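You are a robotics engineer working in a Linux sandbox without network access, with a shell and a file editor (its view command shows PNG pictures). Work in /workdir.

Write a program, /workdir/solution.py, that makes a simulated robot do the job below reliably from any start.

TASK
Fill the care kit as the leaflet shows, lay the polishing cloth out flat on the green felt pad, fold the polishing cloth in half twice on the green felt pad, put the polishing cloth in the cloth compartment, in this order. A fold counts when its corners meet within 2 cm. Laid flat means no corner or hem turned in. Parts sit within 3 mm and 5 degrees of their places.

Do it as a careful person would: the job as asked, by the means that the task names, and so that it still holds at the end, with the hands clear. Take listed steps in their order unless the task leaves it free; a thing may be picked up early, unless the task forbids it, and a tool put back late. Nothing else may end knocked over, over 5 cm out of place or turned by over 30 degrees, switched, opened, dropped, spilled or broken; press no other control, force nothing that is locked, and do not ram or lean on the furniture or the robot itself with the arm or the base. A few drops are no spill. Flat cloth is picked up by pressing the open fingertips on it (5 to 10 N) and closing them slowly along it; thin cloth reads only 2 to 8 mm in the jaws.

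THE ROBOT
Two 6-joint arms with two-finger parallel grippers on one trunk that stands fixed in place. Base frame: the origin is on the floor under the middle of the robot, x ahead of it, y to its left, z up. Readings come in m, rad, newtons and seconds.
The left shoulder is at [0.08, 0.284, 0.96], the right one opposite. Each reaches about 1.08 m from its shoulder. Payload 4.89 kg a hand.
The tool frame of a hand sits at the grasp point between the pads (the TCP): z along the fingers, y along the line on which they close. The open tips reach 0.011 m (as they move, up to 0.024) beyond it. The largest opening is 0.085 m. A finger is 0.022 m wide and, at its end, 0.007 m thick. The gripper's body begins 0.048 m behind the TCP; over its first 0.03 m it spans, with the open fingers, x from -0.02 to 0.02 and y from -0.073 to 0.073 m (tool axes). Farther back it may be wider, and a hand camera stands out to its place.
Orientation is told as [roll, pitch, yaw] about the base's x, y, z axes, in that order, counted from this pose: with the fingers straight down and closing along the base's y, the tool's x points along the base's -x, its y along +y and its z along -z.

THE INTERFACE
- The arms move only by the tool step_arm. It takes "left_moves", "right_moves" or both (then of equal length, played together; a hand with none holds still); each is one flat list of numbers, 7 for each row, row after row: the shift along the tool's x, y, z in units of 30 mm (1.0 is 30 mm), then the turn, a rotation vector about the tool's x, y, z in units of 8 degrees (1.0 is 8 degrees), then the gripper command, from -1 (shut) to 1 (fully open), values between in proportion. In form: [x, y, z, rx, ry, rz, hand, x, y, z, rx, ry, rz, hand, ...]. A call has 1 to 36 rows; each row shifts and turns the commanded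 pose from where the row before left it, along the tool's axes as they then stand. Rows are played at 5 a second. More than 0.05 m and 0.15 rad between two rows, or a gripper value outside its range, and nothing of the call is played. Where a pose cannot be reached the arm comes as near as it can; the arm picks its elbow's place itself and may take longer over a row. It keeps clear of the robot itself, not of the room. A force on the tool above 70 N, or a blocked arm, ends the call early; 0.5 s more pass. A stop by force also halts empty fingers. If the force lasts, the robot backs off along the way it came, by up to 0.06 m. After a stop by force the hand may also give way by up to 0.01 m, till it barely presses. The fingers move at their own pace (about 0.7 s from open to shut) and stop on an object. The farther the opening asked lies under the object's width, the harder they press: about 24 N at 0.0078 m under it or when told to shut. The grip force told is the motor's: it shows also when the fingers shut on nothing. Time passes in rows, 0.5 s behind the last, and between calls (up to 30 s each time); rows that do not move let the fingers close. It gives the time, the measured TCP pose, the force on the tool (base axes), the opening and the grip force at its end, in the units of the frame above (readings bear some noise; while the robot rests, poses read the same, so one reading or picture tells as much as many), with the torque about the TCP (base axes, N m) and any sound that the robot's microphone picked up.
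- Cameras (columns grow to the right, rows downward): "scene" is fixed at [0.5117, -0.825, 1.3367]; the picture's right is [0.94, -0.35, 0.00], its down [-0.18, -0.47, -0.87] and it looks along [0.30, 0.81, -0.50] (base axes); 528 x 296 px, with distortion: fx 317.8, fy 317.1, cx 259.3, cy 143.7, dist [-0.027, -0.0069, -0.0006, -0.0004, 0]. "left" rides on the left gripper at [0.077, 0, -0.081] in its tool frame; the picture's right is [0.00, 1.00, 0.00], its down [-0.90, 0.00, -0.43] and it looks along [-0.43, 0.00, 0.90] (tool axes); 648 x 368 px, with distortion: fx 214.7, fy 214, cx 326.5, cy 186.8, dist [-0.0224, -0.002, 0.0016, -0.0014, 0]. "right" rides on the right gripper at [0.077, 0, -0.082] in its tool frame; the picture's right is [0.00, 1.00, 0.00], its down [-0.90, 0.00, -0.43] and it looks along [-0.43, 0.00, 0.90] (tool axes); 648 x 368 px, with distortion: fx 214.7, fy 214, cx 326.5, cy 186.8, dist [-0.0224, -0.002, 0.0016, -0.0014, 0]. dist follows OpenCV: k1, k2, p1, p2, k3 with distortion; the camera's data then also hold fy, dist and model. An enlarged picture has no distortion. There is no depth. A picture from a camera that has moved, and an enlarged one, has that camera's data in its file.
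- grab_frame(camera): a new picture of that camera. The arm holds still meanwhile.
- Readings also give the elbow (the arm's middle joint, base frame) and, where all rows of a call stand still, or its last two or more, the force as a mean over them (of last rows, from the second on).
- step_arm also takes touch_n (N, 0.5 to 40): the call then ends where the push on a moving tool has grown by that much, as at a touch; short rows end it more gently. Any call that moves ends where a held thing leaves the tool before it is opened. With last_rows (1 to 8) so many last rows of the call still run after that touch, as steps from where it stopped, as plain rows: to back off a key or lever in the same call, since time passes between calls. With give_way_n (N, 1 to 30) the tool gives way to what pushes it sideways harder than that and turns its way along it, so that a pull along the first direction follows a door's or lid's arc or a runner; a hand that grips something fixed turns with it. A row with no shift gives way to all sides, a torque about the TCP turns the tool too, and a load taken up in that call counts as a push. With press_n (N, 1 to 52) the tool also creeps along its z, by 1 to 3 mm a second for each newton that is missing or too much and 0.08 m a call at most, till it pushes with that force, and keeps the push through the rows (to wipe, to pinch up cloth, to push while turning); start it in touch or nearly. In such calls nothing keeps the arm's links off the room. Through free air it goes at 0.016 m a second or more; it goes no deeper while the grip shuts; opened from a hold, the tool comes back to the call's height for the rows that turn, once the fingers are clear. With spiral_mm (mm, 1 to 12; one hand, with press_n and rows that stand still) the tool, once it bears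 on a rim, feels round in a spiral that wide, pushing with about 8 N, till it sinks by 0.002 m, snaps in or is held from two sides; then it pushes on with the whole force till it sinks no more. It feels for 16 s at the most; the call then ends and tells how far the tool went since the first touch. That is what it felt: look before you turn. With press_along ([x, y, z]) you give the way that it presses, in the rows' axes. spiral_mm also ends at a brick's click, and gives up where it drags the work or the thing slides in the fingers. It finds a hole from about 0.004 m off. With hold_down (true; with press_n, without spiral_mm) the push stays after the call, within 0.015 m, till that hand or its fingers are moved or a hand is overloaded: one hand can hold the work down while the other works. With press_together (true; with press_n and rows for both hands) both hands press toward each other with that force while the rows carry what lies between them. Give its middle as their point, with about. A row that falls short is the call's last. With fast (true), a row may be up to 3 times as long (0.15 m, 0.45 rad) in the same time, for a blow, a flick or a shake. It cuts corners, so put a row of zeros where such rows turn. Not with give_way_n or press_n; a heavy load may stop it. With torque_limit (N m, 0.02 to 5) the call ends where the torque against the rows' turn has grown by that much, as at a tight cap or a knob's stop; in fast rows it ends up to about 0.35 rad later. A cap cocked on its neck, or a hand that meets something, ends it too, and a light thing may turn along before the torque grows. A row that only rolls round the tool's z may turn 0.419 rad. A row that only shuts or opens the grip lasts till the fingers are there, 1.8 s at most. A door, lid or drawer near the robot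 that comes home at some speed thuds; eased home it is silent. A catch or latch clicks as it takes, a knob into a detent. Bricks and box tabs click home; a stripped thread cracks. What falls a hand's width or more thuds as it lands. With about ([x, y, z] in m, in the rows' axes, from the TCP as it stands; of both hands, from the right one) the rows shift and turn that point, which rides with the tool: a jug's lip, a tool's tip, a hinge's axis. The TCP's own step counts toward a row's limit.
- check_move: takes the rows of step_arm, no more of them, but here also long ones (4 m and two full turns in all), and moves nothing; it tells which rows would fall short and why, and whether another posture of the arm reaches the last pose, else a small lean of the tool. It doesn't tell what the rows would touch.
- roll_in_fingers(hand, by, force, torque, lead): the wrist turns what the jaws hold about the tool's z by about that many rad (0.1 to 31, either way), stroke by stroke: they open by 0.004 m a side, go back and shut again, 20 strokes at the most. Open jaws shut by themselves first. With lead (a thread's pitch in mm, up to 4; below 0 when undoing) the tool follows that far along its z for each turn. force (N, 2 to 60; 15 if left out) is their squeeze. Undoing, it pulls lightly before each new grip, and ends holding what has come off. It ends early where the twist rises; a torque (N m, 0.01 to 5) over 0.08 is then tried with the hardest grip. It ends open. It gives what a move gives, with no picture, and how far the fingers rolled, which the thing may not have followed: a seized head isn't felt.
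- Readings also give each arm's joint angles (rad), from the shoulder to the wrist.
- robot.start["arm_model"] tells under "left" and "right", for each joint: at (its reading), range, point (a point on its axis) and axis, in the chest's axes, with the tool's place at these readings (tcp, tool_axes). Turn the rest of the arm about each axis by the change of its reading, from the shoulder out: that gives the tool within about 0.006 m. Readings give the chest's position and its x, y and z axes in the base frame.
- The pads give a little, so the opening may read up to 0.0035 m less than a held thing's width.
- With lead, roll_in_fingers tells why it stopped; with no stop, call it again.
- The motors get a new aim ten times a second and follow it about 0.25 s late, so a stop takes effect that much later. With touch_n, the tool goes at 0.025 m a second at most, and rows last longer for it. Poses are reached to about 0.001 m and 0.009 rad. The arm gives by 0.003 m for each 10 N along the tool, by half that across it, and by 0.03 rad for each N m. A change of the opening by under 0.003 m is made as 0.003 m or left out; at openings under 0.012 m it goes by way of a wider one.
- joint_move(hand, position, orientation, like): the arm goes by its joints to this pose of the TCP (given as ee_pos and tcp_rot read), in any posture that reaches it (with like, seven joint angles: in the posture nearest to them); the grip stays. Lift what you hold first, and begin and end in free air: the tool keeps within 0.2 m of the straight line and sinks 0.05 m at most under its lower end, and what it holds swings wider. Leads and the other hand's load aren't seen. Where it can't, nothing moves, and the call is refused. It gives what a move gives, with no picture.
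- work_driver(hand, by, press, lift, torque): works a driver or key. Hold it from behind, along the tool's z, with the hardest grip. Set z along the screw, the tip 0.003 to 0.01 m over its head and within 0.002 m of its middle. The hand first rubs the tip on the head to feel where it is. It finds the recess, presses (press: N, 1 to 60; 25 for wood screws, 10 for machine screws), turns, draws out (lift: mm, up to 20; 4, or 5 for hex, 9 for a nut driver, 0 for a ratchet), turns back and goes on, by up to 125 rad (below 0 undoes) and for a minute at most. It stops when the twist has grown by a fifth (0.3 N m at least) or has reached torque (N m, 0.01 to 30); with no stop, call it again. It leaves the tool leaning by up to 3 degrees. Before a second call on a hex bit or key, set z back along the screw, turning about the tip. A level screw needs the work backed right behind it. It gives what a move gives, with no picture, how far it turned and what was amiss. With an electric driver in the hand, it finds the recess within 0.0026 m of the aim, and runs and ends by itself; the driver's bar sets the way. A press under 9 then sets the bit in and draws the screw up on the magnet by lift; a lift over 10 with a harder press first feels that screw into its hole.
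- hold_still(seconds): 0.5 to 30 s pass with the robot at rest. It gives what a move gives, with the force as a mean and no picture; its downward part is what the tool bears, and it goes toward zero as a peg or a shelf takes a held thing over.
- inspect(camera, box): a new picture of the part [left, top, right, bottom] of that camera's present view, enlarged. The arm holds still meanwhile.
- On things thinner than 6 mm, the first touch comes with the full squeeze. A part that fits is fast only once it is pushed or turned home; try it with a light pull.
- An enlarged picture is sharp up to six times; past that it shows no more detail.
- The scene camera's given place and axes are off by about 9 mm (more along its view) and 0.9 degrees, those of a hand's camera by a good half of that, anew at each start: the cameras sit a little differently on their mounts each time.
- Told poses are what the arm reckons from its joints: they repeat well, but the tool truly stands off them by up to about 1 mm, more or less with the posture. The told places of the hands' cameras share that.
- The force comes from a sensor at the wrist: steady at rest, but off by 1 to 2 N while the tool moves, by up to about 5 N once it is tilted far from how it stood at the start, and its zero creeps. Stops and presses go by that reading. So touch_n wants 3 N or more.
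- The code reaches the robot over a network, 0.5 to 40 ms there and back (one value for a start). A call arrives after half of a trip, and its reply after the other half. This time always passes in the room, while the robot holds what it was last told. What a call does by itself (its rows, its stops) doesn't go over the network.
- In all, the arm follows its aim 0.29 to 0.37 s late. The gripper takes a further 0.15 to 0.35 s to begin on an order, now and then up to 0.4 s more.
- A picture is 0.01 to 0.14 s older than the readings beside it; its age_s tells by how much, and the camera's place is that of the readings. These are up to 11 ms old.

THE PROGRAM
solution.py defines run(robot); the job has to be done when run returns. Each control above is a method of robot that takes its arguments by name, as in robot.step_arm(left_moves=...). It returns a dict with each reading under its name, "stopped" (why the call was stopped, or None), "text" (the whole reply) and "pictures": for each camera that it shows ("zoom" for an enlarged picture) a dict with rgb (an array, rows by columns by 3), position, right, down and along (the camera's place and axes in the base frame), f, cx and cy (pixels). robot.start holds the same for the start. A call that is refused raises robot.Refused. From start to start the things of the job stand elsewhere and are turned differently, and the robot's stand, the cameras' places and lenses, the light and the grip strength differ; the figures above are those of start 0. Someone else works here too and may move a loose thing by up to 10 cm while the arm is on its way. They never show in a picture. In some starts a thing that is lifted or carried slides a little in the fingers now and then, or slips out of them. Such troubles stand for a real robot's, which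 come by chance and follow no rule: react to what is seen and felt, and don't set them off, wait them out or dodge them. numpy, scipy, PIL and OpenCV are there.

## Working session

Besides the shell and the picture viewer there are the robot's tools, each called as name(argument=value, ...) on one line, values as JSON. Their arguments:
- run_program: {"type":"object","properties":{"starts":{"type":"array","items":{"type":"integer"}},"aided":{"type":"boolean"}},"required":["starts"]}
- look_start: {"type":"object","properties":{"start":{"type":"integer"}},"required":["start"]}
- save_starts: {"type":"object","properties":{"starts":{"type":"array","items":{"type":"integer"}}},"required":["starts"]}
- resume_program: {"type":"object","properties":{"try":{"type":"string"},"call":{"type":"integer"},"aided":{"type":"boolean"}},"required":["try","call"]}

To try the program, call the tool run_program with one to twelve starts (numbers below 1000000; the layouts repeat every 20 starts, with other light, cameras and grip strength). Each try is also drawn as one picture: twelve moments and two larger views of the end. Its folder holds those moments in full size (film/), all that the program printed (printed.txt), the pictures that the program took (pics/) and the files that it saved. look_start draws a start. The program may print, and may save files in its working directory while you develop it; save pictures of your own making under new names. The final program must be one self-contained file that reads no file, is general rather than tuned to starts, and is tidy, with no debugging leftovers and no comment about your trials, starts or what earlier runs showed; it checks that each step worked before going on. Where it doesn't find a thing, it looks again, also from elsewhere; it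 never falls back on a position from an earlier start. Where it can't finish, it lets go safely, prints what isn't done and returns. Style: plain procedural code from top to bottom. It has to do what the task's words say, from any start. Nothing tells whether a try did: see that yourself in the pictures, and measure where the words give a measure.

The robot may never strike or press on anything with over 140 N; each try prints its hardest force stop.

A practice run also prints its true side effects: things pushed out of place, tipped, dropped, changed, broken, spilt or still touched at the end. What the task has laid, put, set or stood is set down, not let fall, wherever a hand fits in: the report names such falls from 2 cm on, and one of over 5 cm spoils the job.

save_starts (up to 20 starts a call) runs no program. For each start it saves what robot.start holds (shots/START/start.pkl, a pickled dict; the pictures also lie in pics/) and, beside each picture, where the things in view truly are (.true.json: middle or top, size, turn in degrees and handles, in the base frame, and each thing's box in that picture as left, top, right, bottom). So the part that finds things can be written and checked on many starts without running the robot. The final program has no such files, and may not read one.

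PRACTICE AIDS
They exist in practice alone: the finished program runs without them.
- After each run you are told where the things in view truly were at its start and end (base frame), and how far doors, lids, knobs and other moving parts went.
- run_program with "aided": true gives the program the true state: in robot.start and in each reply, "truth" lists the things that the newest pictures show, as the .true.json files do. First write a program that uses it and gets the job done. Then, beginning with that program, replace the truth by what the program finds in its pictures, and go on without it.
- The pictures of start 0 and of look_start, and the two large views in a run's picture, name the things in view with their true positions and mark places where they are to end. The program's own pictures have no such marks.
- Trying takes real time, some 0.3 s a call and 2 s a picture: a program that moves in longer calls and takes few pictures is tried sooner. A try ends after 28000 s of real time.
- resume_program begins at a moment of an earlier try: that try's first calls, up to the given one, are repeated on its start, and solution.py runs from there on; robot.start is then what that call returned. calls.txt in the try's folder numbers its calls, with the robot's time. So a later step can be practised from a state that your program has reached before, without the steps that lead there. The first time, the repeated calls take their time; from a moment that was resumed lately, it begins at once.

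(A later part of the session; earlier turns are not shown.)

```bash
cd /workdir; cat src/30_find.py src/35_survey.py
```

```text
# ---------------------------------------------------------------- the pad, the tray and the parts

PAD_SIZE = (0.346, 0.346, 0.003)
TRAY_SIZE = (0.202, 0.342, 0.034)
TRAY_FLOOR = 0.006
TRAY_PLATE = 0.022
TRAY_WALL = 0.006
COMPARTMENT = vec(0, 0.07, TRAY_FLOOR)
TRAY_BAYS = (((0, 0.07), (0.19, 0.19)), ((0, -0.098), (0.19, 0.134)))
PLAY = 0.002

# The parts in the leaflet's order. size: diameter or sides; shape: heights with the share of that size
# there; shown: the rings of that shape that bear its colour; tone: that colour, and the heights at
# which to look for it; hold: height of the fingertips on the part; width: what the jaws close on;
# waist: where along its height it is taken if it lies on its side.
STICK = dict(size=0.018, shape=((0, 1), (0.052, 1), (0.062, 0.67)), shown=(0, 1, 2),
             levels=(0.010, 0.020, 0.030, 0.040, 0.050), hold=0.034, width=0.018, waist=0.031)
PARTS = {
    "wax tin": dict(size=0.056, shape=((0, 1), (0.023, 1), (0.030, 1)), shown=(1, 2),
                    tone="lacquer", levels=(0.030,), hold=0.019, width=0.056, waist=0.018),
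    "cork block": dict(size=(0.080, 0.050), shape=((0, 1), (0.030, 1)), shown=(0, 1),
                       tone="cork", levels=(0.030,), hold=0.019, width=0.050),
    "wax brush": dict(size=0.044, shape=((0, 1), (0.021, 1), (0.032, 1), (0.036, 0.64), (0.060, 0.64)), shown=(1, 2),
                      tone="beech", levels=(0.022, 0.032), hold=0.041, width=0.028, waist=0.024),
    "oil bottle": dict(size=0.034, shape=((0, 1), (0.061, 1), (0.075, 0.62), (0.091, 0.62)), shown=(0, 1),
                       tone="brown", levels=(0.056, 0.064), hold=0.040, width=0.034, waist=0.035),
    "red wax stick": dict(STICK, tone="red"),
    "yellow wax stick": dict(STICK, tone="yellow"),
    "black wax stick": dict(STICK, tone="black"),
}

# For each colour, how well a part has to stand out, and the mix of red, green and blue that shows its edge.
LEAST_MATCH = {"lacquer": 0.29, "yellow": 0.12, "cork": 0.42, "beech": 0.32, "brown": 0.2, "red": 0.3, "black": 0.12}
EDGE_MIX = {"lacquer": (1, 0, -0.6), "yellow": (1, 0, -0.6), "cork": (1, 0, -0.6), "beech": (1, 0, -0.6),
            "brown": (2, 0, -1.7), "red": (2, -2, 0), "black": (-0.6, -0.6, -0.6)}

# The pockets in the tray's own frame.
POCKETS = {
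    "wax tin": (0.058, -0.070), "cork block": (-0.030, -0.068), "wax brush": (0.060, -0.135),
    "oil bottle": (0.004, -0.135), "red wax stick": (-0.076, -0.151),
    "yellow wax stick": (-0.076, -0.113), "black wax stick": (-0.043, -0.132),
}


def height_of(name):
    return PARTS[name]["shape"][-1][0]


def outline(size, z, centre=(0, 0)):
    if np.size(size) == 1:
        return circle_edges(centre, size, z, 32)
    return rectangle_edges(centre, size, z, spacing=0.006)


def pad_model(pic, place):
    return [(mix(pic, -1, 1, 0), *block_outline(pic, place, PAD_SIZE), 0.08)]


def tray_model(pic, place):
    """The tray's outline where it is plain to see, the inner edges of its rims and its empty pockets."""
    wood = mix(pic, 0, 0, 1.1)
    points, normals = block_outline(pic, place, TRAY_SIZE)
    toward = (pic["eye"] - place[:3]) @ turn(place[3]) - points
    side_face = TRAY_SIZE[2] * (toward * normals).sum(1) / toward[:, 2]
    plain = (side_face < 0.0005) | (side_face > 0.012)
    edges = [(wood, points[plain], normals[plain], 0.3)]
    edges += [(-wood, *rectangle_edges(centre, size, TRAY_SIZE[2]), 0.15) for centre, size in TRAY_BAYS]
    for name, centre in POCKETS.items():
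        if name not in S["packed"]:
            edges.append((-wood, *outline(np.add(PARTS[name]["size"], PLAY), TRAY_PLATE, centre), 0.09))
    return edges


def find_pad(pic, table):
    """The pad's place, from one picture; its known size tells the table's height."""
    centre, cell = pic["eye"][:2] + (0.2, 0), 0.004
    for _ in range(2):
        plan = plan_view([pic], "felt", centre, 0.6, [table], cell, unseen=0.35)
        score, spot, yaw = best_match(plan, centre, cell, PAD_SIZE[:2], np.radians(range(-30, 31, 3)), 0.03)
        if score < 0.45:
            return None
        place, met = fit_edges([pic], vec(*spot, table, yaw), pad_model, (0.02, 0.01, 0.005), (0, 1, 2, 3))
        table = place[2]
    return place if met > 0.35 else None


def table_ends(pics, start, way, across, gap):
    """How far the table's top goes on from a point, along lines that lie side by side.

    What hides the top for less than the gap (mm) is taken for a thing that stands on it.
    """
    ahead = np.arange(0.008, 0.6, 0.001)
    lines = start + across[:, None, None] * np.cross(UP, way) + ahead[None, :, None] * way
    ends = []
    for pic in pics:
        seen = sample(pic, pic["free"], lines) > 0.99
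        top = seen & (sample(pic, likeness(pic, "table"), lines) > 0.5)
        beyond = ndimage.binary_opening(seen & ~top, np.ones((1, 5)))
        room = ndimage.binary_opening(~top, np.ones((1, gap)), border_value=1)
        edge = (beyond & room)[:, 1:] & top[:, :-1]
        ends += list(ahead[1:][edge.argmax(1)][edge.any(1)])
    return np.median(ends) if len(ends) > 8 else None


def find_tray(pics, near, half):
    """The tray's place near a point. Which end has the pockets is told while they are empty, and then kept."""
    cell, z = 0.003, S["table"] + TRAY_SIZE[2]
    plan = plan_view(pics, "pine", near, half + 0.22, [z], cell, unseen=0.4)
    allowed = np.abs(grid((0, 0), half + 0.22, 0, cell)).max(-1) < half
    score, spot, yaw = best_match(plan, near, cell, TRAY_SIZE[:2], np.radians(range(-45, 46, 3)), 0.02, allowed)
    yaws = [yaw, yaw + np.pi] if S["tray"] is None else [S["tray"][3] + wrap(yaw - S["tray"][3], np.pi)]
    fits = [fit_edges(pics, vec(*spot, S["table"], yaw), tray_model, (0.016, 0.008, 0.004, 0.003)) for yaw in yaws]
    place, met = max(fits, key=lambda fit: fit[1])
    return place if score > 0.15 and met > (0.3 if S["tray"] is None else 0.5) else None


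def part_rings(name, rings=None, margin=0.0):
    """Points round a part at close heights, in its own frame, with their outward normals."""
    part = PARTS[name]
    heights, shares = np.transpose([part["shape"][k] for k in rings] if rings else part["shape"])
    levels = np.unique(np.r_[heights, np.arange(heights[0], heights[-1], 0.006)])
    found = [outline(np.multiply(part["size"], np.interp(z, heights, shares)) + 2 * margin, z) for z in levels]
    return np.concatenate([f[0] for f in found]), np.concatenate([f[1] for f in found])


def part_points(name, place, margin=0.0):
    return placed(place, part_rings(name, margin=margin)[0])


def without(pics, shapes):
    """The pictures with these convex things masked out."""
    pics = [dict(pic, free=pic["free"].copy()) for pic in pics]
    for pic in pics:
        for points in shapes:
            blot(pic, pic["free"], points)
    return pics


def tray_points(margin=0.0):
    half = np.divide(TRAY_SIZE, 2) + margin
    return placed(S["tray"], box_corners((-half[0], -half[1], 0), (half[0], half[1], TRAY_SIZE[2])))


def foot_height(spot):
    on_pad = np.abs((at_height(spot, 0) - S["pad"][:3]) @ turn(S["pad"][3]))[:2].max() < PAD_SIZE[0] / 2
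    return S["table"] + on_pad * PAD_SIZE[2]


def match_part(pics, name, centre, half, cell=0.002, foot=None, tone=None):
    """The best place for an upright part near a point, and how well it stands out there."""
    part = PARTS[name]
    span = half + np.max(part["size"])
    slim = np.max(part["size"]) < 0.02
    heights = (foot or S["table"]) + vec(*part["levels"])
    plan = plan_view(pics, tone or part["tone"], centre, span, heights, cell, strict=slim)
    cells = grid(centre, span, 0, cell)
    allowed = np.abs(cells[..., :2] - centre[:2]).max(-1) <= half
    allowed &= (cells[..., 0] > S["edge"]) & (cells[..., 0] < S["tray"][0] + 0.15) & (cells[..., 1] > S["end"])
    yaws = [0.0] if np.size(part["size"]) == 1 else np.radians(range(-90, 90, 6))
    score, spot, yaw = best_match(plan, centre, cell, part["size"], yaws, 0.008, allowed)
    return score, None if spot is None else vec(*spot, foot or foot_height(spot), yaw)


def part_model(name):
    points, normals = part_rings(name, PARTS[name]["shown"])

    def model(pic, place):
        pixels = project(pic, placed(place, points))
        hull = ConvexHull(pixels).equations
        depth = -(pixels @ hull[:, :2].T + hull[:, 2]).max(1)
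        on_outline = depth < 0.0002 * pic["focal"][0] / np.linalg.norm(place[:3] - pic["eye"])
        return [(mix(pic, *EDGE_MIX[PARTS[name]["tone"]]), points[on_outline], normals[on_outline], 0.15)]
    return model


def fit_part(pic, name, place):
    free = (0, 1) if np.size(PARTS[name]["size"]) == 1 else (0, 1, 3)
    return fit_edges([pic], place, part_model(name), (0.006, 0.003, 0.002), free)


def pocket_place(name):
    return vec(*placed(S["tray"], vec(*POCKETS[name], TRAY_FLOOR)), S["tray"][3])


def packed_shapes(margin=0.003):
    return [part_points(name, pocket_place(name), margin) for name in S["packed"]]


def loose_shapes(but=None, margin=0.003):
    return [part_points(name, place, margin) for name, place in S["loose"].items() if name != but]


def other_things(name):
    """What to mask out when looking for a part; for a black one also the shadows round the others' feet."""
    shapes = [tray_points(0.003)] + packed_shapes() + loose_shapes(name)
    if PARTS[name]["tone"] == "black":
        wide = [tray_points(0.012)] + loose_shapes(name, 0.012)
        shapes += [points[points[:, 2] < S["table"] + 0.005] for points in wide]
    return shapes


def spot_parts(pics, centre, half):
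    """Note where the loose parts stand, the large ones first so that they are not taken for small ones."""
    S["loose"] = {}
    for name in sorted(PARTS, key=lambda name: -np.max(PARTS[name]["size"])):
        if name not in S["packed"]:
            score, place = match_part(without(pics, other_things(name)), name, centre, half)
            if score > LEAST_MATCH[PARTS[name]["tone"]]:
                S["loose"][name] = place


def parts_unmoved(pic):
    """Refine the places of the loose parts in a picture. False if one of them has gone from its place."""
    for name, place in S["loose"].items():
        masked = without([pic], other_things(name))[0]
        if sample(masked, masked["free"], part_points(name, place)[None]).mean() > 0.6:
            score, found = match_part([masked], name, place, 0.03, 0.001)
            if score < 0.8 * LEAST_MATCH[PARTS[name]["tone"]]:
                return False
            S["loose"][name] = found
    return True


def edge_map(pic, centre, half, z, cell):
    """A picture's edges at a height, as complex numbers: their strength, from 0 to 1, and twice their direction."""
    cells = grid(centre, half, z, cell)
    plan = np.log(sample(pic, pic["balanced"], cells) + 0.05)
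    along_x, along_y = (ndimage.gaussian_filter(plan, (1, 1, 0), order) for order in ((1, 0, 0), (0, 1, 0)))
    edges = ((along_x + 1j * along_y) ** 2).mean(-1)
    return edges / (np.abs(edges) + 0.04 ** 2) * (sample(pic, pic["free"], cells) > 0.99)


def lying_lines(name):
    """A lying part from above, as complex numbers: the points and normals of its two flanks and of its rings."""
    heights, shares = np.transpose(PARTS[name]["shape"])
    radii, ahead = shares * PARTS[name]["size"] / 2, np.arange(0, heights[-1], 0.0005)
    flank = ahead - heights[-1] / 2 + 1j * np.interp(ahead, heights, radii)
    rings = np.concatenate([z - heights[-1] / 2 + 1j * np.arange(-r, r, 0.0005) for z, r in zip(heights, radii)])
    return [(line, 1j * np.gradient(line)) for line in (flank, flank.conj())] + [(rings, np.ones(len(rings)))]


def match_lying(pics, name, centre, half, cell):
    """The best place for a part that lies on its side, with the yaw toward its top, and how well it shows there."""
    reach = int(np.hypot(height_of(name), PARTS[name]["size"]) / 2 / cell) + 2
    z = foot_height(centre) + PARTS[name]["size"] / 2
    edges = np.mean([edge_map(pic, centre, half, z, cell) for pic in pics], 0)
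    cells = grid(centre, half, z, cell)
    allowed = (cells[..., 0] > S["edge"]) & (cells[..., 0] < S["tray"][0] + 0.1) & (cells[..., 1] > S["end"])
    best = (-1.0, None)
    for yaw in np.radians(range(0, 360, 6)):
        shown = []
        for points, normals in lying_lines(name):
            kernel = np.zeros((2 * reach + 1,) * 2, complex)
            index = np.round(points * np.exp(1j * yaw) / cell)
            np.add.at(kernel, (index.real.astype(int) + reach, index.imag.astype(int) + reach),
                      np.exp(2j * (np.angle(normals) + yaw)) / len(points))
            shown.append(sum(cv2.filter2D(part(edges), -1, part(kernel)) for part in (np.real, np.imag)))
        score = allowed * (np.min(shown, 0) + np.mean(shown, 0)) / 2
        if score.max() > best[0]:
            spot = cells[np.unravel_index(score.argmax(), score.shape)]
            best = (score.max(), vec(*spot[:2], foot_height(spot), yaw))
    return best


# ---------------------------------------------------------------- getting to know the bench

TOUCH_GAP = 0.0016


class Stuck(Exception):
    """The job cannot go on."""


def view_pose(hand, place, x, y, z, yaw=0.0, lean=0.0):
    return reachable(hand, placed(place, vec(x, y, z)), place[3] + yaw, lean * heading(place[3])[:2])


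def look_down(hand, spot, height, size):
    """An enlarged picture of a place from straight above it, with the fingers shut."""
    move(hand, reachable(hand, vec(spot[0] + 0.1 * (0.3 - height), spot[1], S["table"] + height)), step=0.048, width=0)
    return look(hand, spot, size)


def park(hand):
    """Take a hand up and off to its own side."""
    q = here(hand)
    high = max(q[2], S["table"] + 0.2)
    side = S["pad"][1] + (0.36 if hand == "left" else -0.5)
    rest = pose(vec(S["edge"], side, S["table"] + 0.25))
    if not move(hand, reachable(hand, at_height(q, high), q[3]), rest, step=0.048):
        move(hand, rest, step=0.048)


def sight_pad():
    pic = prepared(S["robot"].start["pictures"]["left"], "left", here("left"), opening("left"))
    for y, lean in ((0.2, (0, 0)), (0.3, (0.3, -0.3)), (0.4, (0.3, 0.3))):
        pad = find_pad(pic, 0.75)
        if pad is not None:
            return pad
        move("left", pose(vec(0.65, y, 1.1), 0, lean), width=0)
        S["grey"].clear()
        pic = look("left")
    raise Stuck("the felt pad was not found")


def feel_table():
    """The table's height, from a touch on the pad."""
    spot = placed(S["pad"], vec(-0.06, 0.05, 0))
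    move("left", pose(spot + 0.04 * UP), step=0.048)
    move("left", pose(spot - 0.05 * UP), step=0.005, touch_n=3)
    if not touched():
        raise Stuck("the felt pad is not where it was seen")
    return here("left")[2] - PAD_SIZE[2] - TOUCH_GAP


def sight_tray(near):
    """The tray's place, seen from above a point or else from both sides of it."""
    for aside in (0.0, -0.15, 0.15):
        move("right", view_pose("right", vec(*near[:2], S["table"], 0), -0.15, aside, 0.24, 0, -0.1), step=0.048)
        tray = find_tray([look("right")], near, 0.25)
        if tray is not None:
            return tray
    raise Stuck("the tray was not found")


def overview(aside=0.0):
    """Three pictures of the table's front part, from which the loose parts are placed."""
    pics = []
    tray = vec(*S["tray"][:3], 0)
    for y in sorted((0.08, -0.08, -0.24), key=lambda y: abs(tray[1] + y - here("right")[1])):
        q = view_pose("right", tray, -0.15 + abs(aside), y + aside, 0.22, 3 * aside, -0.2)
        move("right", q, step=0.048, width=0)
        pics.append(look("right"))
    if S["end"] is None:
        start = vec(S["edge"] + 0.12, tray[1] - 0.18, S["table"])
        end = table_ends(pics, start, vec(0, -1, 0), np.linspace(-0.1, 0.1, 21), 90)
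        S["end"] = start[1] - (end or 0.4)
    spot_parts(pics, tray[:3] + (-0.08, -0.05, 0), 0.45)


def survey():
    """Find the pad, the table and the tray, and with them how the hand cameras truly sit."""
    S.update(packed=[], loose={}, tray=None, end=None)
    S["pad"] = sight_pad()
    move("left", view_pose("left", S["pad"], -0.06, 0, 0.24), step=0.048, width=0)
    S["grey"].clear()
    pics = {"left": [look("left")], "right": []}
    again = find_pad(pics["left"][0], S["pad"][2])
    S["pad"] = S["pad"] if again is None else again
    S["pad"][2] = S["table"] = feel_table()
    move("left", shifted(here("left"), 0.1 * UP), step=0.048)
    S["grip"]["right"] = 0
    S["tray"] = sight_tray(S["pad"][:3] + (0.05, -0.4, 0))
    for left, right in (((-0.04, 0.02, 0.22, 1.4), (-0.03, -0.10, 0.13, 1.4)),
                        ((-0.08, 0.10, 0.12, 0, 0.5), (-0.06, -0.08, 0.24, 0, 0.45)),
                        ((-0.04, 0.00, 0.22, -1.5), (-0.03, -0.13, 0.13, -1.4))):
        follow({"left": [view_pose("left", S["pad"], *left)], "right": [view_pose("right", S["tray"], *right)]}, 0.048)
        for hand in HANDS:
            pics[hand].append(look(hand))
    S["pad"] = fit_edges(pics["left"], S["pad"], pad_model, (0.02, 0.008, 0.004), calibrate=True)[0]
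    S["tray"] = fit_edges(pics["right"], S["tray"], tray_model, (0.016, 0.008, 0.004, 0.003), calibrate=True)[0]
    rim = placed(S["pad"], vec(-PAD_SIZE[0] / 2, 0, 0))
    corrected = [aimed(pic, S["mount"]["left"]) for pic in pics["left"]]
    margin = table_ends(corrected, rim, vec(-1, 0, 0), np.linspace(-0.15, 0.15, 31), 10)
    if margin is None:
        raise Stuck("the table's front edge was not found")
    S["edge"] = rim[0] - margin
    park("left")
```

```bash
cd /workdir; cat src/40_kit.py src/70_run.py
```

```text
# ---------------------------------------------------------------- filling the kit

CAMERA_BOX = ((0.02, 0.0, -0.14), (0.10, 0.035, -0.09))
WRIST_BOX = ((-0.04, 0.0, -0.25), (0.04, 0.04, -0.10))
HOVER = 0.118
POCKET_DEPTH = TRAY_PLATE - TRAY_FLOOR

# Where a pocket is felt for, in steps along the pads (the way in which a part can slide) and across them.
PROBE_STEP = 0.0015
PROBES = ((0, 0), (1, 0), (-1, 0), (0, 1), (0, -1), (1, 1), (-1, -1), (1, -1), (-1, 1),
          (2, 0), (-2, 0), (0, 2), (0, -2), (3, 0), (-3, 0), (4, 0), (-4, 0))


def tray_rims():
    """Points on the tops of the tray's walls and of its divider."""
    rims = [rectangle_edges((0, 0), np.subtract(TRAY_SIZE[:2], 2 * inset), z, 0.004, 0)[0]
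            for inset in (0, TRAY_WALL) for z in (TRAY_SIZE[2], TRAY_SIZE[2] - 0.006)]
    divider = [(x, y, TRAY_SIZE[2]) for x in np.arange(-0.096, 0.097, 0.004) for y in (-0.031, -0.025)]
    return placed(S["tray"], np.concatenate(rims + [divider]))


def obstacles(but=None):
    return np.concatenate([tray_rims()] + packed_shapes(0) + loose_shapes(but, 0))


def clearance(q, width, points, more=()):
    """The least gap between these points and the hand."""
    local = (points[np.linalg.norm(points[:, :2] - q[:2], axis=1) < 0.13] - q[:3]) @ tool_axes(q)
    local[:, 1] = np.abs(local[:, 1])
    gap = 0.05
    for low, high in (*finger_boxes(width), CAMERA_BOX, *more):
        out = np.maximum(low - local, local - high)
        gap = (np.linalg.norm(np.maximum(out, 0), axis=1) + np.minimum(out.max(1), 0)).min(initial=gap)
    return gap


def grasp_pose(name, place, grasp):
    """The hand's pose on a part that stands at a place. It leans only in the plane of the pads."""
    yaw = place[3] + grasp["turn"]
    height = PARTS[name]["hold"] + 0.011 * abs(np.sin(grasp["lean"])) - tip_shortfall(grasp["width"])
    return pose(place[:3] + grasp["along"] * heading(yaw) + height * UP, yaw, grasp["lean"] * heading(yaw)[:2])


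def within_reach(q):
    outward = arm_plane("right", q[:3])
    return abs(q[3] - outward) < 2.9 and all(stretch("right", shifted(q, z * UP)) < LONGEST_STRETCH for z in (0, 0.1))


def plan_grasp(name, goal):
    """The grasp, and the turns of the part at both ends, that leave the fingers the most room."""
    part, place, near = PARTS[name], S["loose"][name], obstacles(but=name)
    if np.size(part["size"]) == 1:
        kinds = [dict(turn=0.0, along=0.0, width=part["width"])]
        starts, ends = np.radians(range(-130, 131, 10)), goal[3] + np.radians(range(-100, 101, 5))
    else:
        kinds = [dict(turn=0.0, along=a, width=part["size"][1]) for a in (0, -0.012, 0.012, -0.022, 0.022)]
        kinds += [dict(turn=QUARTER, along=0.0, width=part["size"][0])]
        starts, ends = wrap(place[3], np.pi) + np.pi * vec(-1, 0, 1), goal[3] + np.pi * vec(-1, 0)
    options = []
    for kind in kinds:
        for end in ends:
            for lean in np.arange(0, 0.45, 0.03) * np.sign(np.cos(end + kind["turn"] - arm_plane("right", goal[:3]))):
                grasp = dict(kind, lean=lean, end=end - goal[3])
                q = grasp_pose(name, vec(*goal[:3], end), grasp)
                if within_reach(q) and abs(q[3]) < 2:
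                    room = clearance(q, kind["width"] + 0.005, near)
                    worth = min(room, 0.004) - 0.0004 * abs(q[3]) - 0.004 * abs(lean) - 0.05 * abs(kind["along"])
                    options.append((worth - 0.003 * (kind["width"] > 0.07), room, grasp))
                    break
    best = None
    for worth, room, grasp in sorted(options, key=lambda option: -option[0])[:8]:
        for start in starts:
            for spare in (0.02, 0.012):
                trial = dict(grasp, start=start, open=min(grasp["width"] + spare, WIDEST))
                q = grasp_pose(name, vec(*place[:3], start), trial)
                if within_reach(q):
                    gap = clearance(q, trial["open"], near)
                    total = worth + min(gap, 0.008) + 0.1 * spare - 0.0005 * abs(start - goal[3] - grasp["end"])
                    if best is None or total > best[0]:
                        best = (total, dict(trial, room=min(room, gap)))


def start_place(name, grasp):
    place = S["loose"][name]
    is_round = np.size(PARTS[name]["size"]) == 1
    return vec(*place[:3], grasp["start"] + (0 if is_round else wrap(place[3] - grasp["start"], np.pi)))


def rise(hand, z):
    q = here(hand)
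    if q[2] < z - 0.005:
        move(hand, shifted(q, (z - q[2]) * UP))


def pick_part(name, goal):
    """Take hold of a part. Returns the grasp, or None if the part was not where it had been seen."""
    grasp = plan_grasp(name, goal)
    for _ in range(3):
        if grasp is None:
            return None
        seen = S["loose"][name]
        q = grasp_pose(name, start_place(name, grasp), grasp)
        move("right", shifted(q, (S["table"] + HOVER - q[2]) * UP), step=0.048, width=grasp["open"])
        pic = look("right", seen[:3] + 0.03 * UP, 0.24)
        if not parts_unmoved(pic):
            return None
        S["loose"][name], met = fit_part(without([pic], loose_shapes(but=name))[0], name, S["loose"][name])
        if met < 0.55:
            return None
        q = grasp_pose(name, start_place(name, grasp), grasp)
        if apart(seen, S["loose"][name]) < 0.012 and \
                clearance(q, grasp["open"], obstacles(but=name)) > min(grasp["room"], 0.004) - 0.002:
            break
        grasp = plan_grasp(name, goal)
    else:
        return None
    clear = shifted(q, (height_of(name) - PARTS[name]["hold"] + 0.012) * UP)
    move("right", clear)
    move("right", q, step=0.005, touch_n=5)
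    if S["now"]["stopped"]:
        return None
    settle("right", q)
    set_grip(["right"], 0)
    if not holds_part(grasp):
        set_grip(["right"], grasp["open"])
        return None
    return grasp


def held_place(name, grasp):
    """Where the part in the right hand is, going by the hand's pose."""
    q = here("right")
    yaw = q[3] - grasp["turn"]
    return vec(*(q[:3] - grasp_pose(name, vec(0, 0, 0, yaw), grasp)[:3]), yaw)


def holds_part(grasp):
    return abs(opening("right") - grasp["width"] + 0.001) < 0.004


def seat_pose(name, grasp):
    return grasp_pose(name, pocket_place(name) + (0, 0, 0, grasp["end"]), grasp)


def carry_part(name, grasp, q):
    """Bring the held part over a pose, just so high that it clears what stands on the way even if it slides."""
    part, start, near = PARTS[name], here("right"), obstacles(but=name)
    half = np.max(part["size"]) / 2 + abs(grasp["along"])
    slide = height_of(name) - part["hold"]
    sag = min(slide, 0.022) - 0.005 if holds_part(grasp) else slide
    load = ((-half, 0, -0.03), (half, half, part["hold"] + sag + half * abs(grasp["lean"])))
    for z in grasp_pose(name, vec(0, 0, S["table"] + sag, 0), grasp)[2] + np.arange(0.041, 0.12, 0.003):
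        a, b = shifted(start, max(z - start[2], 0) * UP), shifted(q, (z - q[2]) * UP)
        if min(clearance(a + (b - a) * k, grasp["width"], near, [load]) for k in np.linspace(0.1, 0.9, 25)) > 0.006:
            break
    width = opening("right")
    return all(move("right", p, step=step) and opening("right") > width - 0.003 for p, step in ((a, 0.02), (b, 0.03)))


def track_tray(pic, hidden=()):
    """Follow the tray, which lies loose, in a picture. False if it is no longer close to its place."""
    masked = without([pic], packed_shapes() + loose_shapes() + list(hidden))
    place, met = fit_edges(masked, S["tray"], tray_model, (0.008, 0.004, 0.002))
    if met > 0.6:
        S["tray"] = place
    return met > 0.6


def lower_onto(q):
    """Go straight down on a pose till the hand or its load touches. Returns how far short of it that is."""
    start = shifted(q, (here("right")[2] - q[2]) * UP)
    move("right", start, step=0.02)
    settle("right", start)
    move("right", shifted(q, -0.003 * UP), step=0.003, touch_n=4)
    return here("right")[2] - q[2]


def seat_part(name, grasp, probes):
    """Lower the held part into its pocket; where it lands on the rim, try again close by."""
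    seat = seat_pose(name, grasp)
    for along, across in probes:
        short = lower_onto(shifted(seat, PROBE_STEP * turn(seat[3]) @ vec(along, across, 0)))
        if 0.003 < short < 0.8 * POCKET_DEPTH:
            move("right", shifted(here("right"), -(short + 0.002) * UP), step=0.003, touch_n=9)
        if not holds_part(grasp) or short > POCKET_DEPTH + 0.005:
            return False
        if here("right")[2] - seat[2] < 0.6 * POCKET_DEPTH:
            return True
        move("right", shifted(here("right"), 0.005 * UP))
    return False


def pack_part(name, probes):
    """Take a part to its pocket. If it slides in the jaws or will not go in, it is set down again where it stood."""
    grasp = pick_part(name, pocket_place(name))
    if grasp is None:
        return False
    back = here("right")
    del S["loose"][name]
    if carry_part(name, grasp, seat_pose(name, grasp)):
        in_hand = part_points(name, held_place(name, grasp), 0.006)
        if track_tray(look("right", pocket_place(name)[:3], 0.26), [in_hand]) and seat_part(name, grasp, probes):
            S["packed"].append(name)
    if name not in S["packed"] and opening("right") > 0.005:
        if apart(here("right"), back) < 0.005 or carry_part(name, grasp, back):
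            lower_onto(back)
    set_grip(["right"], grasp["width"] + 0.005)
    return name in S["packed"]


def standing_place():
    """Where a fallen part is stood up: on the pad, so near the table's edge that a level hand has room."""
    return vec(S["edge"] + 0.06, S["pad"][1] - 0.11, pad_top(), 0)


def lying_grasp(name, place, width):
    """The hand's pose on a lying part, slanted toward the part's foot, and the pose in which the part stands."""
    part, near = PARTS[name], obstacles(but=name)
    waist = place[:3] + (part["waist"] - height_of(name) / 2) * heading(place[3]) + part["size"] / 2 * UP
    outward = arm_plane("right", waist)
    yaw = outward + np.clip(wrap(place[3] - outward), -2.85, 2.85)
    options = []
    for slant in np.arange(-0.1, 0.55, 0.05):
        deepest = (part["size"] / 2 - 0.002 - 0.011 * abs(np.sin(slant))) / np.cos(slant)
        past_axis = min(0.008 + tip_shortfall(part["size"]), deepest)
        q = advanced(pose(waist, yaw, -slant * heading(yaw)[:2]), past_axis)
        upright = advanced(pose(standing_place()[:3] + part["waist"] * UP, 0, (QUARTER - slant, 0)), past_axis)
        if within_reach(q):
            options.append((min(clearance(q, width, near, [WRIST_BOX]), 0.004) + 0.004 * slant, q, upright))
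    return max(options, key=lambda option: option[0])[1:] if options else None


def stand_up(name, place):
    """Take a part that lies on its side and set it upright. Returns whether that was done."""
    size, high = PARTS[name]["size"], S["table"] + 0.14
    poses = lying_grasp(name, place, size + 0.016)
    if poses is None:
        return False
    q, upright = poses
    move("right", at_level(advanced(q, -0.06), high - 0.02), advanced(q, -0.06), width=size + 0.016)
    move("right", q, step=0.005, touch_n=5)
    if here("right")[2] < q[2] + 0.004:
        set_grip(["right"], 0)
    held = abs(opening("right") - size) < 0.005 and \
        move("right", at_level(q, high), pose(at_height(upright, high)), shifted(upright, 0.035 * UP), step=0.03)
    if held:
        lower_onto(upright)
    set_grip(["right"], size + 0.016)
    clear = advanced(here("right"), -0.05)
    move("right", clear, at_level(clear, high), pose(at_height(clear, high)))
    return held


def view_tray(y):
    """A picture from above a point on the tray's middle line, with the tray's place brought up to date."""
    for _ in range(2):
        pic = look_down("right", placed(S["tray"], vec(0, y, TRAY_PLATE)), 0.19, 0.34)
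        if track_tray(pic):
            break
        S["tray"] = sight_tray(S["tray"][:3])
    return pic


def in_pocket(pic, name):
    place = pocket_place(name)
    hiding = [part_points(other, pocket_place(other), 0.002) for other in S["packed"]
              if other != name and height_of(other) > height_of(name) - 0.005]
    tone = "black on pine" if PARTS[name]["tone"] == "black" else None
    return match_part(without([pic], hiding), name, place, 0.008, 0.001, place[2], tone)[0] > 0.16


def empty_pockets():
    """The parts that are not in their pockets, seen from up to three sides."""
    missing = list(PARTS)
    for y in (-0.1, -0.05, -0.15):
        if missing:
            pic = view_tray(y)
            missing = [name for name in missing if not in_pocket(pic, name)]
    return missing


def find_and_pack(name):
    for attempt, aside in enumerate((0, 0, 0.06, -0.06, 0, 0)):
        if attempt or name not in S["loose"]:
            S["tray"] = sight_tray(S["tray"][:3])
            overview(aside)
        done = name in S["loose"] and pack_part(name, PROBES[:9] if attempt < 2 else PROBES)
        rise("right", S["table"] + HOVER)
        if done:
            return
    raise Stuck(f"the {name} could not be packed")


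def fill_kit():
    overview()
    missing = list(PARTS)
    for _ in range(2):
        for name in missing:
            find_and_pack(name)
        missing = empty_pockets()
        if not missing:
            return
        S["packed"] = [name for name in PARTS if name not in missing]
    raise Stuck(f"the {missing[0]} does not stay in its pocket")




# ---------------------------------------------------------------- the job

def leave():
    """Set down on the pad whatever the hands still hold, and take them clear."""
    holding = [hand for hand in HANDS if S["grip"][hand] == 0 and opening(hand) > 0.0007]
    if holding:
        start = np.mean([here(hand)[:3] for hand in holding], 0)
        over = placed(S["pad"], vec(-0.06, 0, 0.3))
        follow({hand: [shifted(here(hand), (over[2] - start[2]) * UP), shifted(here(hand), over - start)] for hand in holding})
        follow({hand: [shifted(here(hand), -0.28 * UP)] for hand in holding}, 0.005, touch_n=4)
        let_go(holding, max(opening(hand) for hand in holding) + 0.02)
    for hand in HANDS:
        park(hand)


def run(robot):
    begin(robot)
    to_do = ["fill the care kit", "lay the cloth out flat", "fold the cloth twice", "put the cloth in its compartment"]
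    try:
        survey()
        fill_kit()
        to_do.pop(0)
        corners = spread_cloth()
        to_do.pop(0)
        packet, along = fold_cloth(corners)
        to_do.pop(0)
        stow_cloth(packet, along)
        print("The job is done.")
    except (Stuck, robot.Refused) as reason:
        print(f"Stopped, as {reason}. Not done: {'; '.join(to_do)}.")
    if "edge" in S:
        leave()
```

```bash
cd /workdir; cat src/50_spread.py
```

```text
# ---------------------------------------------------------------- laying the cloth out

SIDE = 0.294
CELL = 0.001
SNAG_FORCE = 6


def pad_top():
    return S["table"] + PAD_SIZE[2]


def cloth_points(pic, centre, half, z, in_tray=False, past_edge=-0.002):
    """The cloth as points a millimetre apart at the height z; none if it is not there."""
    pics = without([pic], packed_shapes() + ([] if in_tray else [tray_points(0.004)]))
    plan = plan_view(pics, "cloth on pine" if in_tray else "cloth", centre, half, [z], CELL)
    cells = grid(centre, half, z, CELL)
    labels, _ = ndimage.label(ndimage.binary_closing((plan > 0.5) & (cells[..., 0] > S["edge"] - past_edge)))
    sizes = np.bincount(labels.ravel())
    sizes[0] = 0
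    return cells[(sizes > max(0.4 * sizes.max(), 0.003 / CELL ** 2))[labels]]


def area(points):
    return len(points) * CELL ** 2


def farthest(points, way):
    return points[(points @ way).argmax()]


def leftward(way):
    return np.cross(UP, way)


def corners_of(points):
    """The cloth's corners, anticlockwise from the far left one, and the width of the bluntest."""
    skew = wrap(np.radians(cv2.minAreaRect(points[:, :2].astype(np.float32) * 1000)[2]), QUARTER)
    corners, blunt = [], 0.0
    for k in range(4):
        way = heading(skew + (k + 0.5) * QUARTER)
        corners.append(farthest(points, way))
        blunt = max(blunt, np.ptp(points[(points - corners[-1]) @ way > -0.005] @ leftward(way)))
    return np.array(corners), blunt


def sight_cloth():
    """The cloth, wherever it lies on the bench."""
    for x, y in ((-0.05, 0.28), (-0.05, 0.0), (0.0, 0.5)):
        move("left", view_pose("left", S["pad"], x, y, 0.27), step=0.048, width=0)
        points = cloth_points(look("left"), here("left")[:3], 0.5, S["table"] + 0.01)
        if len(points):
            return points
    raise Stuck("the cloth was not found")


def holds_cloth(hand):
    return 0.0007 < opening(hand) < 0.009


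def clamped(hands, thickest):
    """Whether the jaws have shut on cloth no thicker than this. Where a stiff fold blocks them, they shut anew."""
    for _ in range(3):
        blocked = [hand for hand in hands if opening(hand) >= thickest]
        if blocked:
            set_grip(blocked, max(opening(hand) for hand in blocked) + 0.006)
            set_grip(blocked, 0)
    return all(0.0007 < opening(hand) < thickest for hand in hands)


def grasp_tip(heap):
    """Take the raised corner of the heap by its faces, with the left hand."""
    outward, pitch = heading(np.radians(-139)), np.radians(38)
    near = farthest(heap, outward) - 0.04 * outward
    close = cloth_points(look_down("left", near, 0.14, 0.2), near, 0.12, S["table"] + 0.009)
    if not len(close):
        return False
    tip = farthest(close, outward)
    yaw = bearing(heap.mean(0) - tip) + 0.1
    spot = at_height(tip, S["table"] + 0.011 * np.sin(pitch) + 0.002) + 0.011 * heading(yaw)
    q = pose(spot, yaw, pitch * heading(yaw)[:2])
    back = shifted(q, -0.04 * heading(yaw) + 0.005 * UP)
    move("left", shifted(back, 0.06 * UP), back, width=0.028)
    move("left", q, step=0.01)
    set_grip(["left"], 0)
    return clamped(["left"], 0.009)


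def corner_pose(spot, yaw, slant):
    """The left hand's pose with a corner in it; the slant lets the cloth's diagonal hang straight."""
    return reachable("left", spot, yaw, -slant * heading(yaw)[:2])


def hang_before_edge(y, yaw):
    """Lift the held cloth clear and let it down before the table's edge."""
    x, low, high, start = S["edge"], S["table"] + 0.025, S["table"] + 0.38, here("left")
    lifted = 0.9 * at_height(start, S["table"] + 0.13) + 0.1 * vec(x, y, high)
    move("left", reachable("left", lifted, start[3], start[4:] / 2),
         pose(vec(x + 0.1, (start[1] + y) / 2, high), (start[3] + yaw) / 2),
         corner_pose(vec(x - 0.12, y, high), yaw, 0.8), corner_pose(vec(x - 0.12, y, low + 0.125), yaw, 0.8), step=0.035)
    move("left", corner_pose(vec(x - 0.035, y, low), yaw, 0.8), step=0.02)


def drag(way):
    """Draw the held cloth along a way. Where it catches on the table's edge, lift it free and go on."""
    for slope in (0.7, 1.0, 1.3, 1.5):
        if move("left", *way, step=0.005, touch_n=SNAG_FORCE) or not touched():
            break
        q = here("left")
        span = max(q[0] - S["edge"], 0.03)
        freeing = [shifted(q, vec(span * np.cos(a) - span, 0, span * np.sin(a))) for a in (0.5 * slope, slope)]
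        move("left", shifted(q, vec(-0.012, 0, 0.005)), *freeing, step=0.02)
        move("left", shifted(freeing[1], 0.02 * vec(np.cos(slope), 0, np.sin(slope))), step=0.005, touch_n=SNAG_FORCE)
        move("left", freeing[0], shifted(q, vec(-0.012, 0, 0)), step=0.02)
        way = [p for p in way if apart(p, way[-1]) < apart(q, way[-1])]
    return holds_cloth("left") and apart(here("left"), way[-1]) < 0.012


def wing_spans(axis):
    """How far the held cloth reaches to the right and to the left of the line along which it was drawn."""
    points = cloth_points(look("right"), S["pad"][:3] + (0, 0.08, 0), 0.36, pad_top())
    aside = (points - here("left")[:3]) @ leftward(heading(axis))
    return -aside.min(initial=0), aside.max(initial=0)


def draw_onto_pad(yaw):
    """Draw the held cloth over the table's edge, which opens it, and swing it round square onto the pad."""
    arc = [placed(S["pad"], vec(0.118, -0.118, PAD_SIZE[2] + 0.012))]
    for k in range(8):
        arc.insert(0, at_height(arc[0] - 0.036 * heading((k - 7.5) * np.pi / 32 - 0.87), S["table"] + 0.02))
    hang_before_edge(arc[0][1], yaw)
    straight = [corner_pose(vec(S["edge"] + 0.12, *arc[0][1:]), yaw, 0.8), corner_pose(arc[0], yaw, 0.5)]
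    if not drag(straight) or min(wing_spans(0)) < 0.155:
        return False
    swing = [corner_pose(arc[k], yaw - k * np.pi / 32, 0.5 - 0.05 * k) for k in range(1, 9)]
    return drag(swing)


def let_go(hands, width=0.03):
    set_grip(hands, width)
    follow({hand: [shifted(here(hand), 0.08 * UP - 0.015 * tool_axes(here(hand))[:, 2])] for hand in hands}, 0.03)


def lay_corner_down():
    q, ahead = here("left"), heading(-QUARTER / 2)
    low = shifted(q, 0.008 * ahead + (pad_top() + 0.008 - q[2]) * UP)
    way = [low, shifted(low, 0.016 * ahead + 0.005 * UP), shifted(low, 0.03 * ahead + 0.006 * UP),
           shifted(low, 0.02 * ahead + 0.08 * UP)]
    follow({"left": [reachable("left", p[:3], p[3], p[4:]) for p in way]}, 0.008, widths=[0, 0.032, 0.032, 0.032])
    stroke(q[:3] - 0.014 * ahead, 0.015 * ahead)


def stroke(spot, shift):
    """Press the shut fingertips on the cloth and slide it along with them."""
    hand = "left" if spot[1] > S["pad"][1] or spot[0] > S["pad"][0] else "right"
    if hand == "right":
        move("left", pose(vec(S["edge"] + 0.1, S["pad"][1] + 0.2, S["table"] + 0.28)), step=0.048)
    q = reachable(hand, at_height(spot, pad_top()) + shift + 0.02 * UP)
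    q = shifted(q, -shift - 0.02 * UP)
    move(hand, reachable(hand, q[:3] + 0.1 * UP), shifted(q, 0.015 * UP), width=0)
    move(hand, shifted(q, -0.008 * UP), step=0.004, touch_n=3)
    q = shifted(here(hand), -0.0015 * UP)
    move(hand, q, shifted(q, shift), step=0.006)
    move(hand, shifted(q, shift + 0.01 * UP), reachable(hand, q[:3] + shift + 0.1 * UP))
    if hand == "right":
        watch_pad()


def squared(corners):
    """Where the corners of the smooth cloth belong. A diagonal that is taut already stays as it lies."""
    half = SIDE / np.sqrt(2)
    taut = [k for k in range(4) if apart(corners[k], corners[k - 2]) > 2 * half - 0.008] or list(range(4))
    middle = corners[taut].mean(0)
    out = unit(sum(turn(-k * QUARTER) @ (corners[k] - middle) for k in taut))
    return np.array([middle + half * turn(k * QUARTER) @ out for k in range(4)])


def on_pad(points, margin):
    return np.abs((points - S["pad"][:3]) @ turn(S["pad"][3]))[:, :2].max() < PAD_SIZE[0] / 2 + margin


def smoothed_corners():
    """Stroke the pleats out of the cloth. Returns its corners if it then lies flat on the pad, else None."""
    for strokes_left in (3, 2, 1, 0):
        points = cloth_points(look_down("left", S["pad"][:3], 0.3, 0.5), S["pad"][:3], 0.26, pad_top() + 0.001)
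        if area(points) < 0.75 * SIDE ** 2:
            return None
        corners, blunt = corners_of(points)
        lacks = squared(corners) - corners
        slack = np.linalg.norm(lacks, axis=1)
        if slack.max() < (0.006 if strokes_left > 1 else 0.01):
            return corners if blunt < 0.022 and area(points) > 0.93 * SIDE ** 2 and on_pad(corners, 0.015) else None
        for k in np.flatnonzero(slack > 0.005) if strokes_left else ():
            stroke(corners[k] + 0.03 * unit(points.mean(0) - corners[k]), lacks[k] + 0.002 * unit(lacks[k]))
    return None


def watch_pad():
    """Put the right hand where its camera sees the pad and the left arm has room."""
    move("right", pose(vec(S["edge"] + 0.02, S["pad"][1] - 0.22, S["table"] + 0.28), 0, (0, 0.35)), step=0.048, width=0)


def spread_cloth():
    """Lay the heap out flat on the pad. Returns the cloth's corners."""
    watch_pad()
    for _ in range(4):
        if grasp_tip(sight_cloth()):
            break
        let_go(["left"])
    else:
        raise Stuck("no corner of the cloth could be taken")
    for attempt in range(6):
        if draw_onto_pad(QUARTER if attempt % 2 else 0.2 - QUARTER):
            break
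    else:
        raise Stuck("the cloth did not open")
    lay_corner_down()
    corners = smoothed_corners()
    if corners is None:
        raise Stuck("the cloth does not lie flat")
    return corners
```

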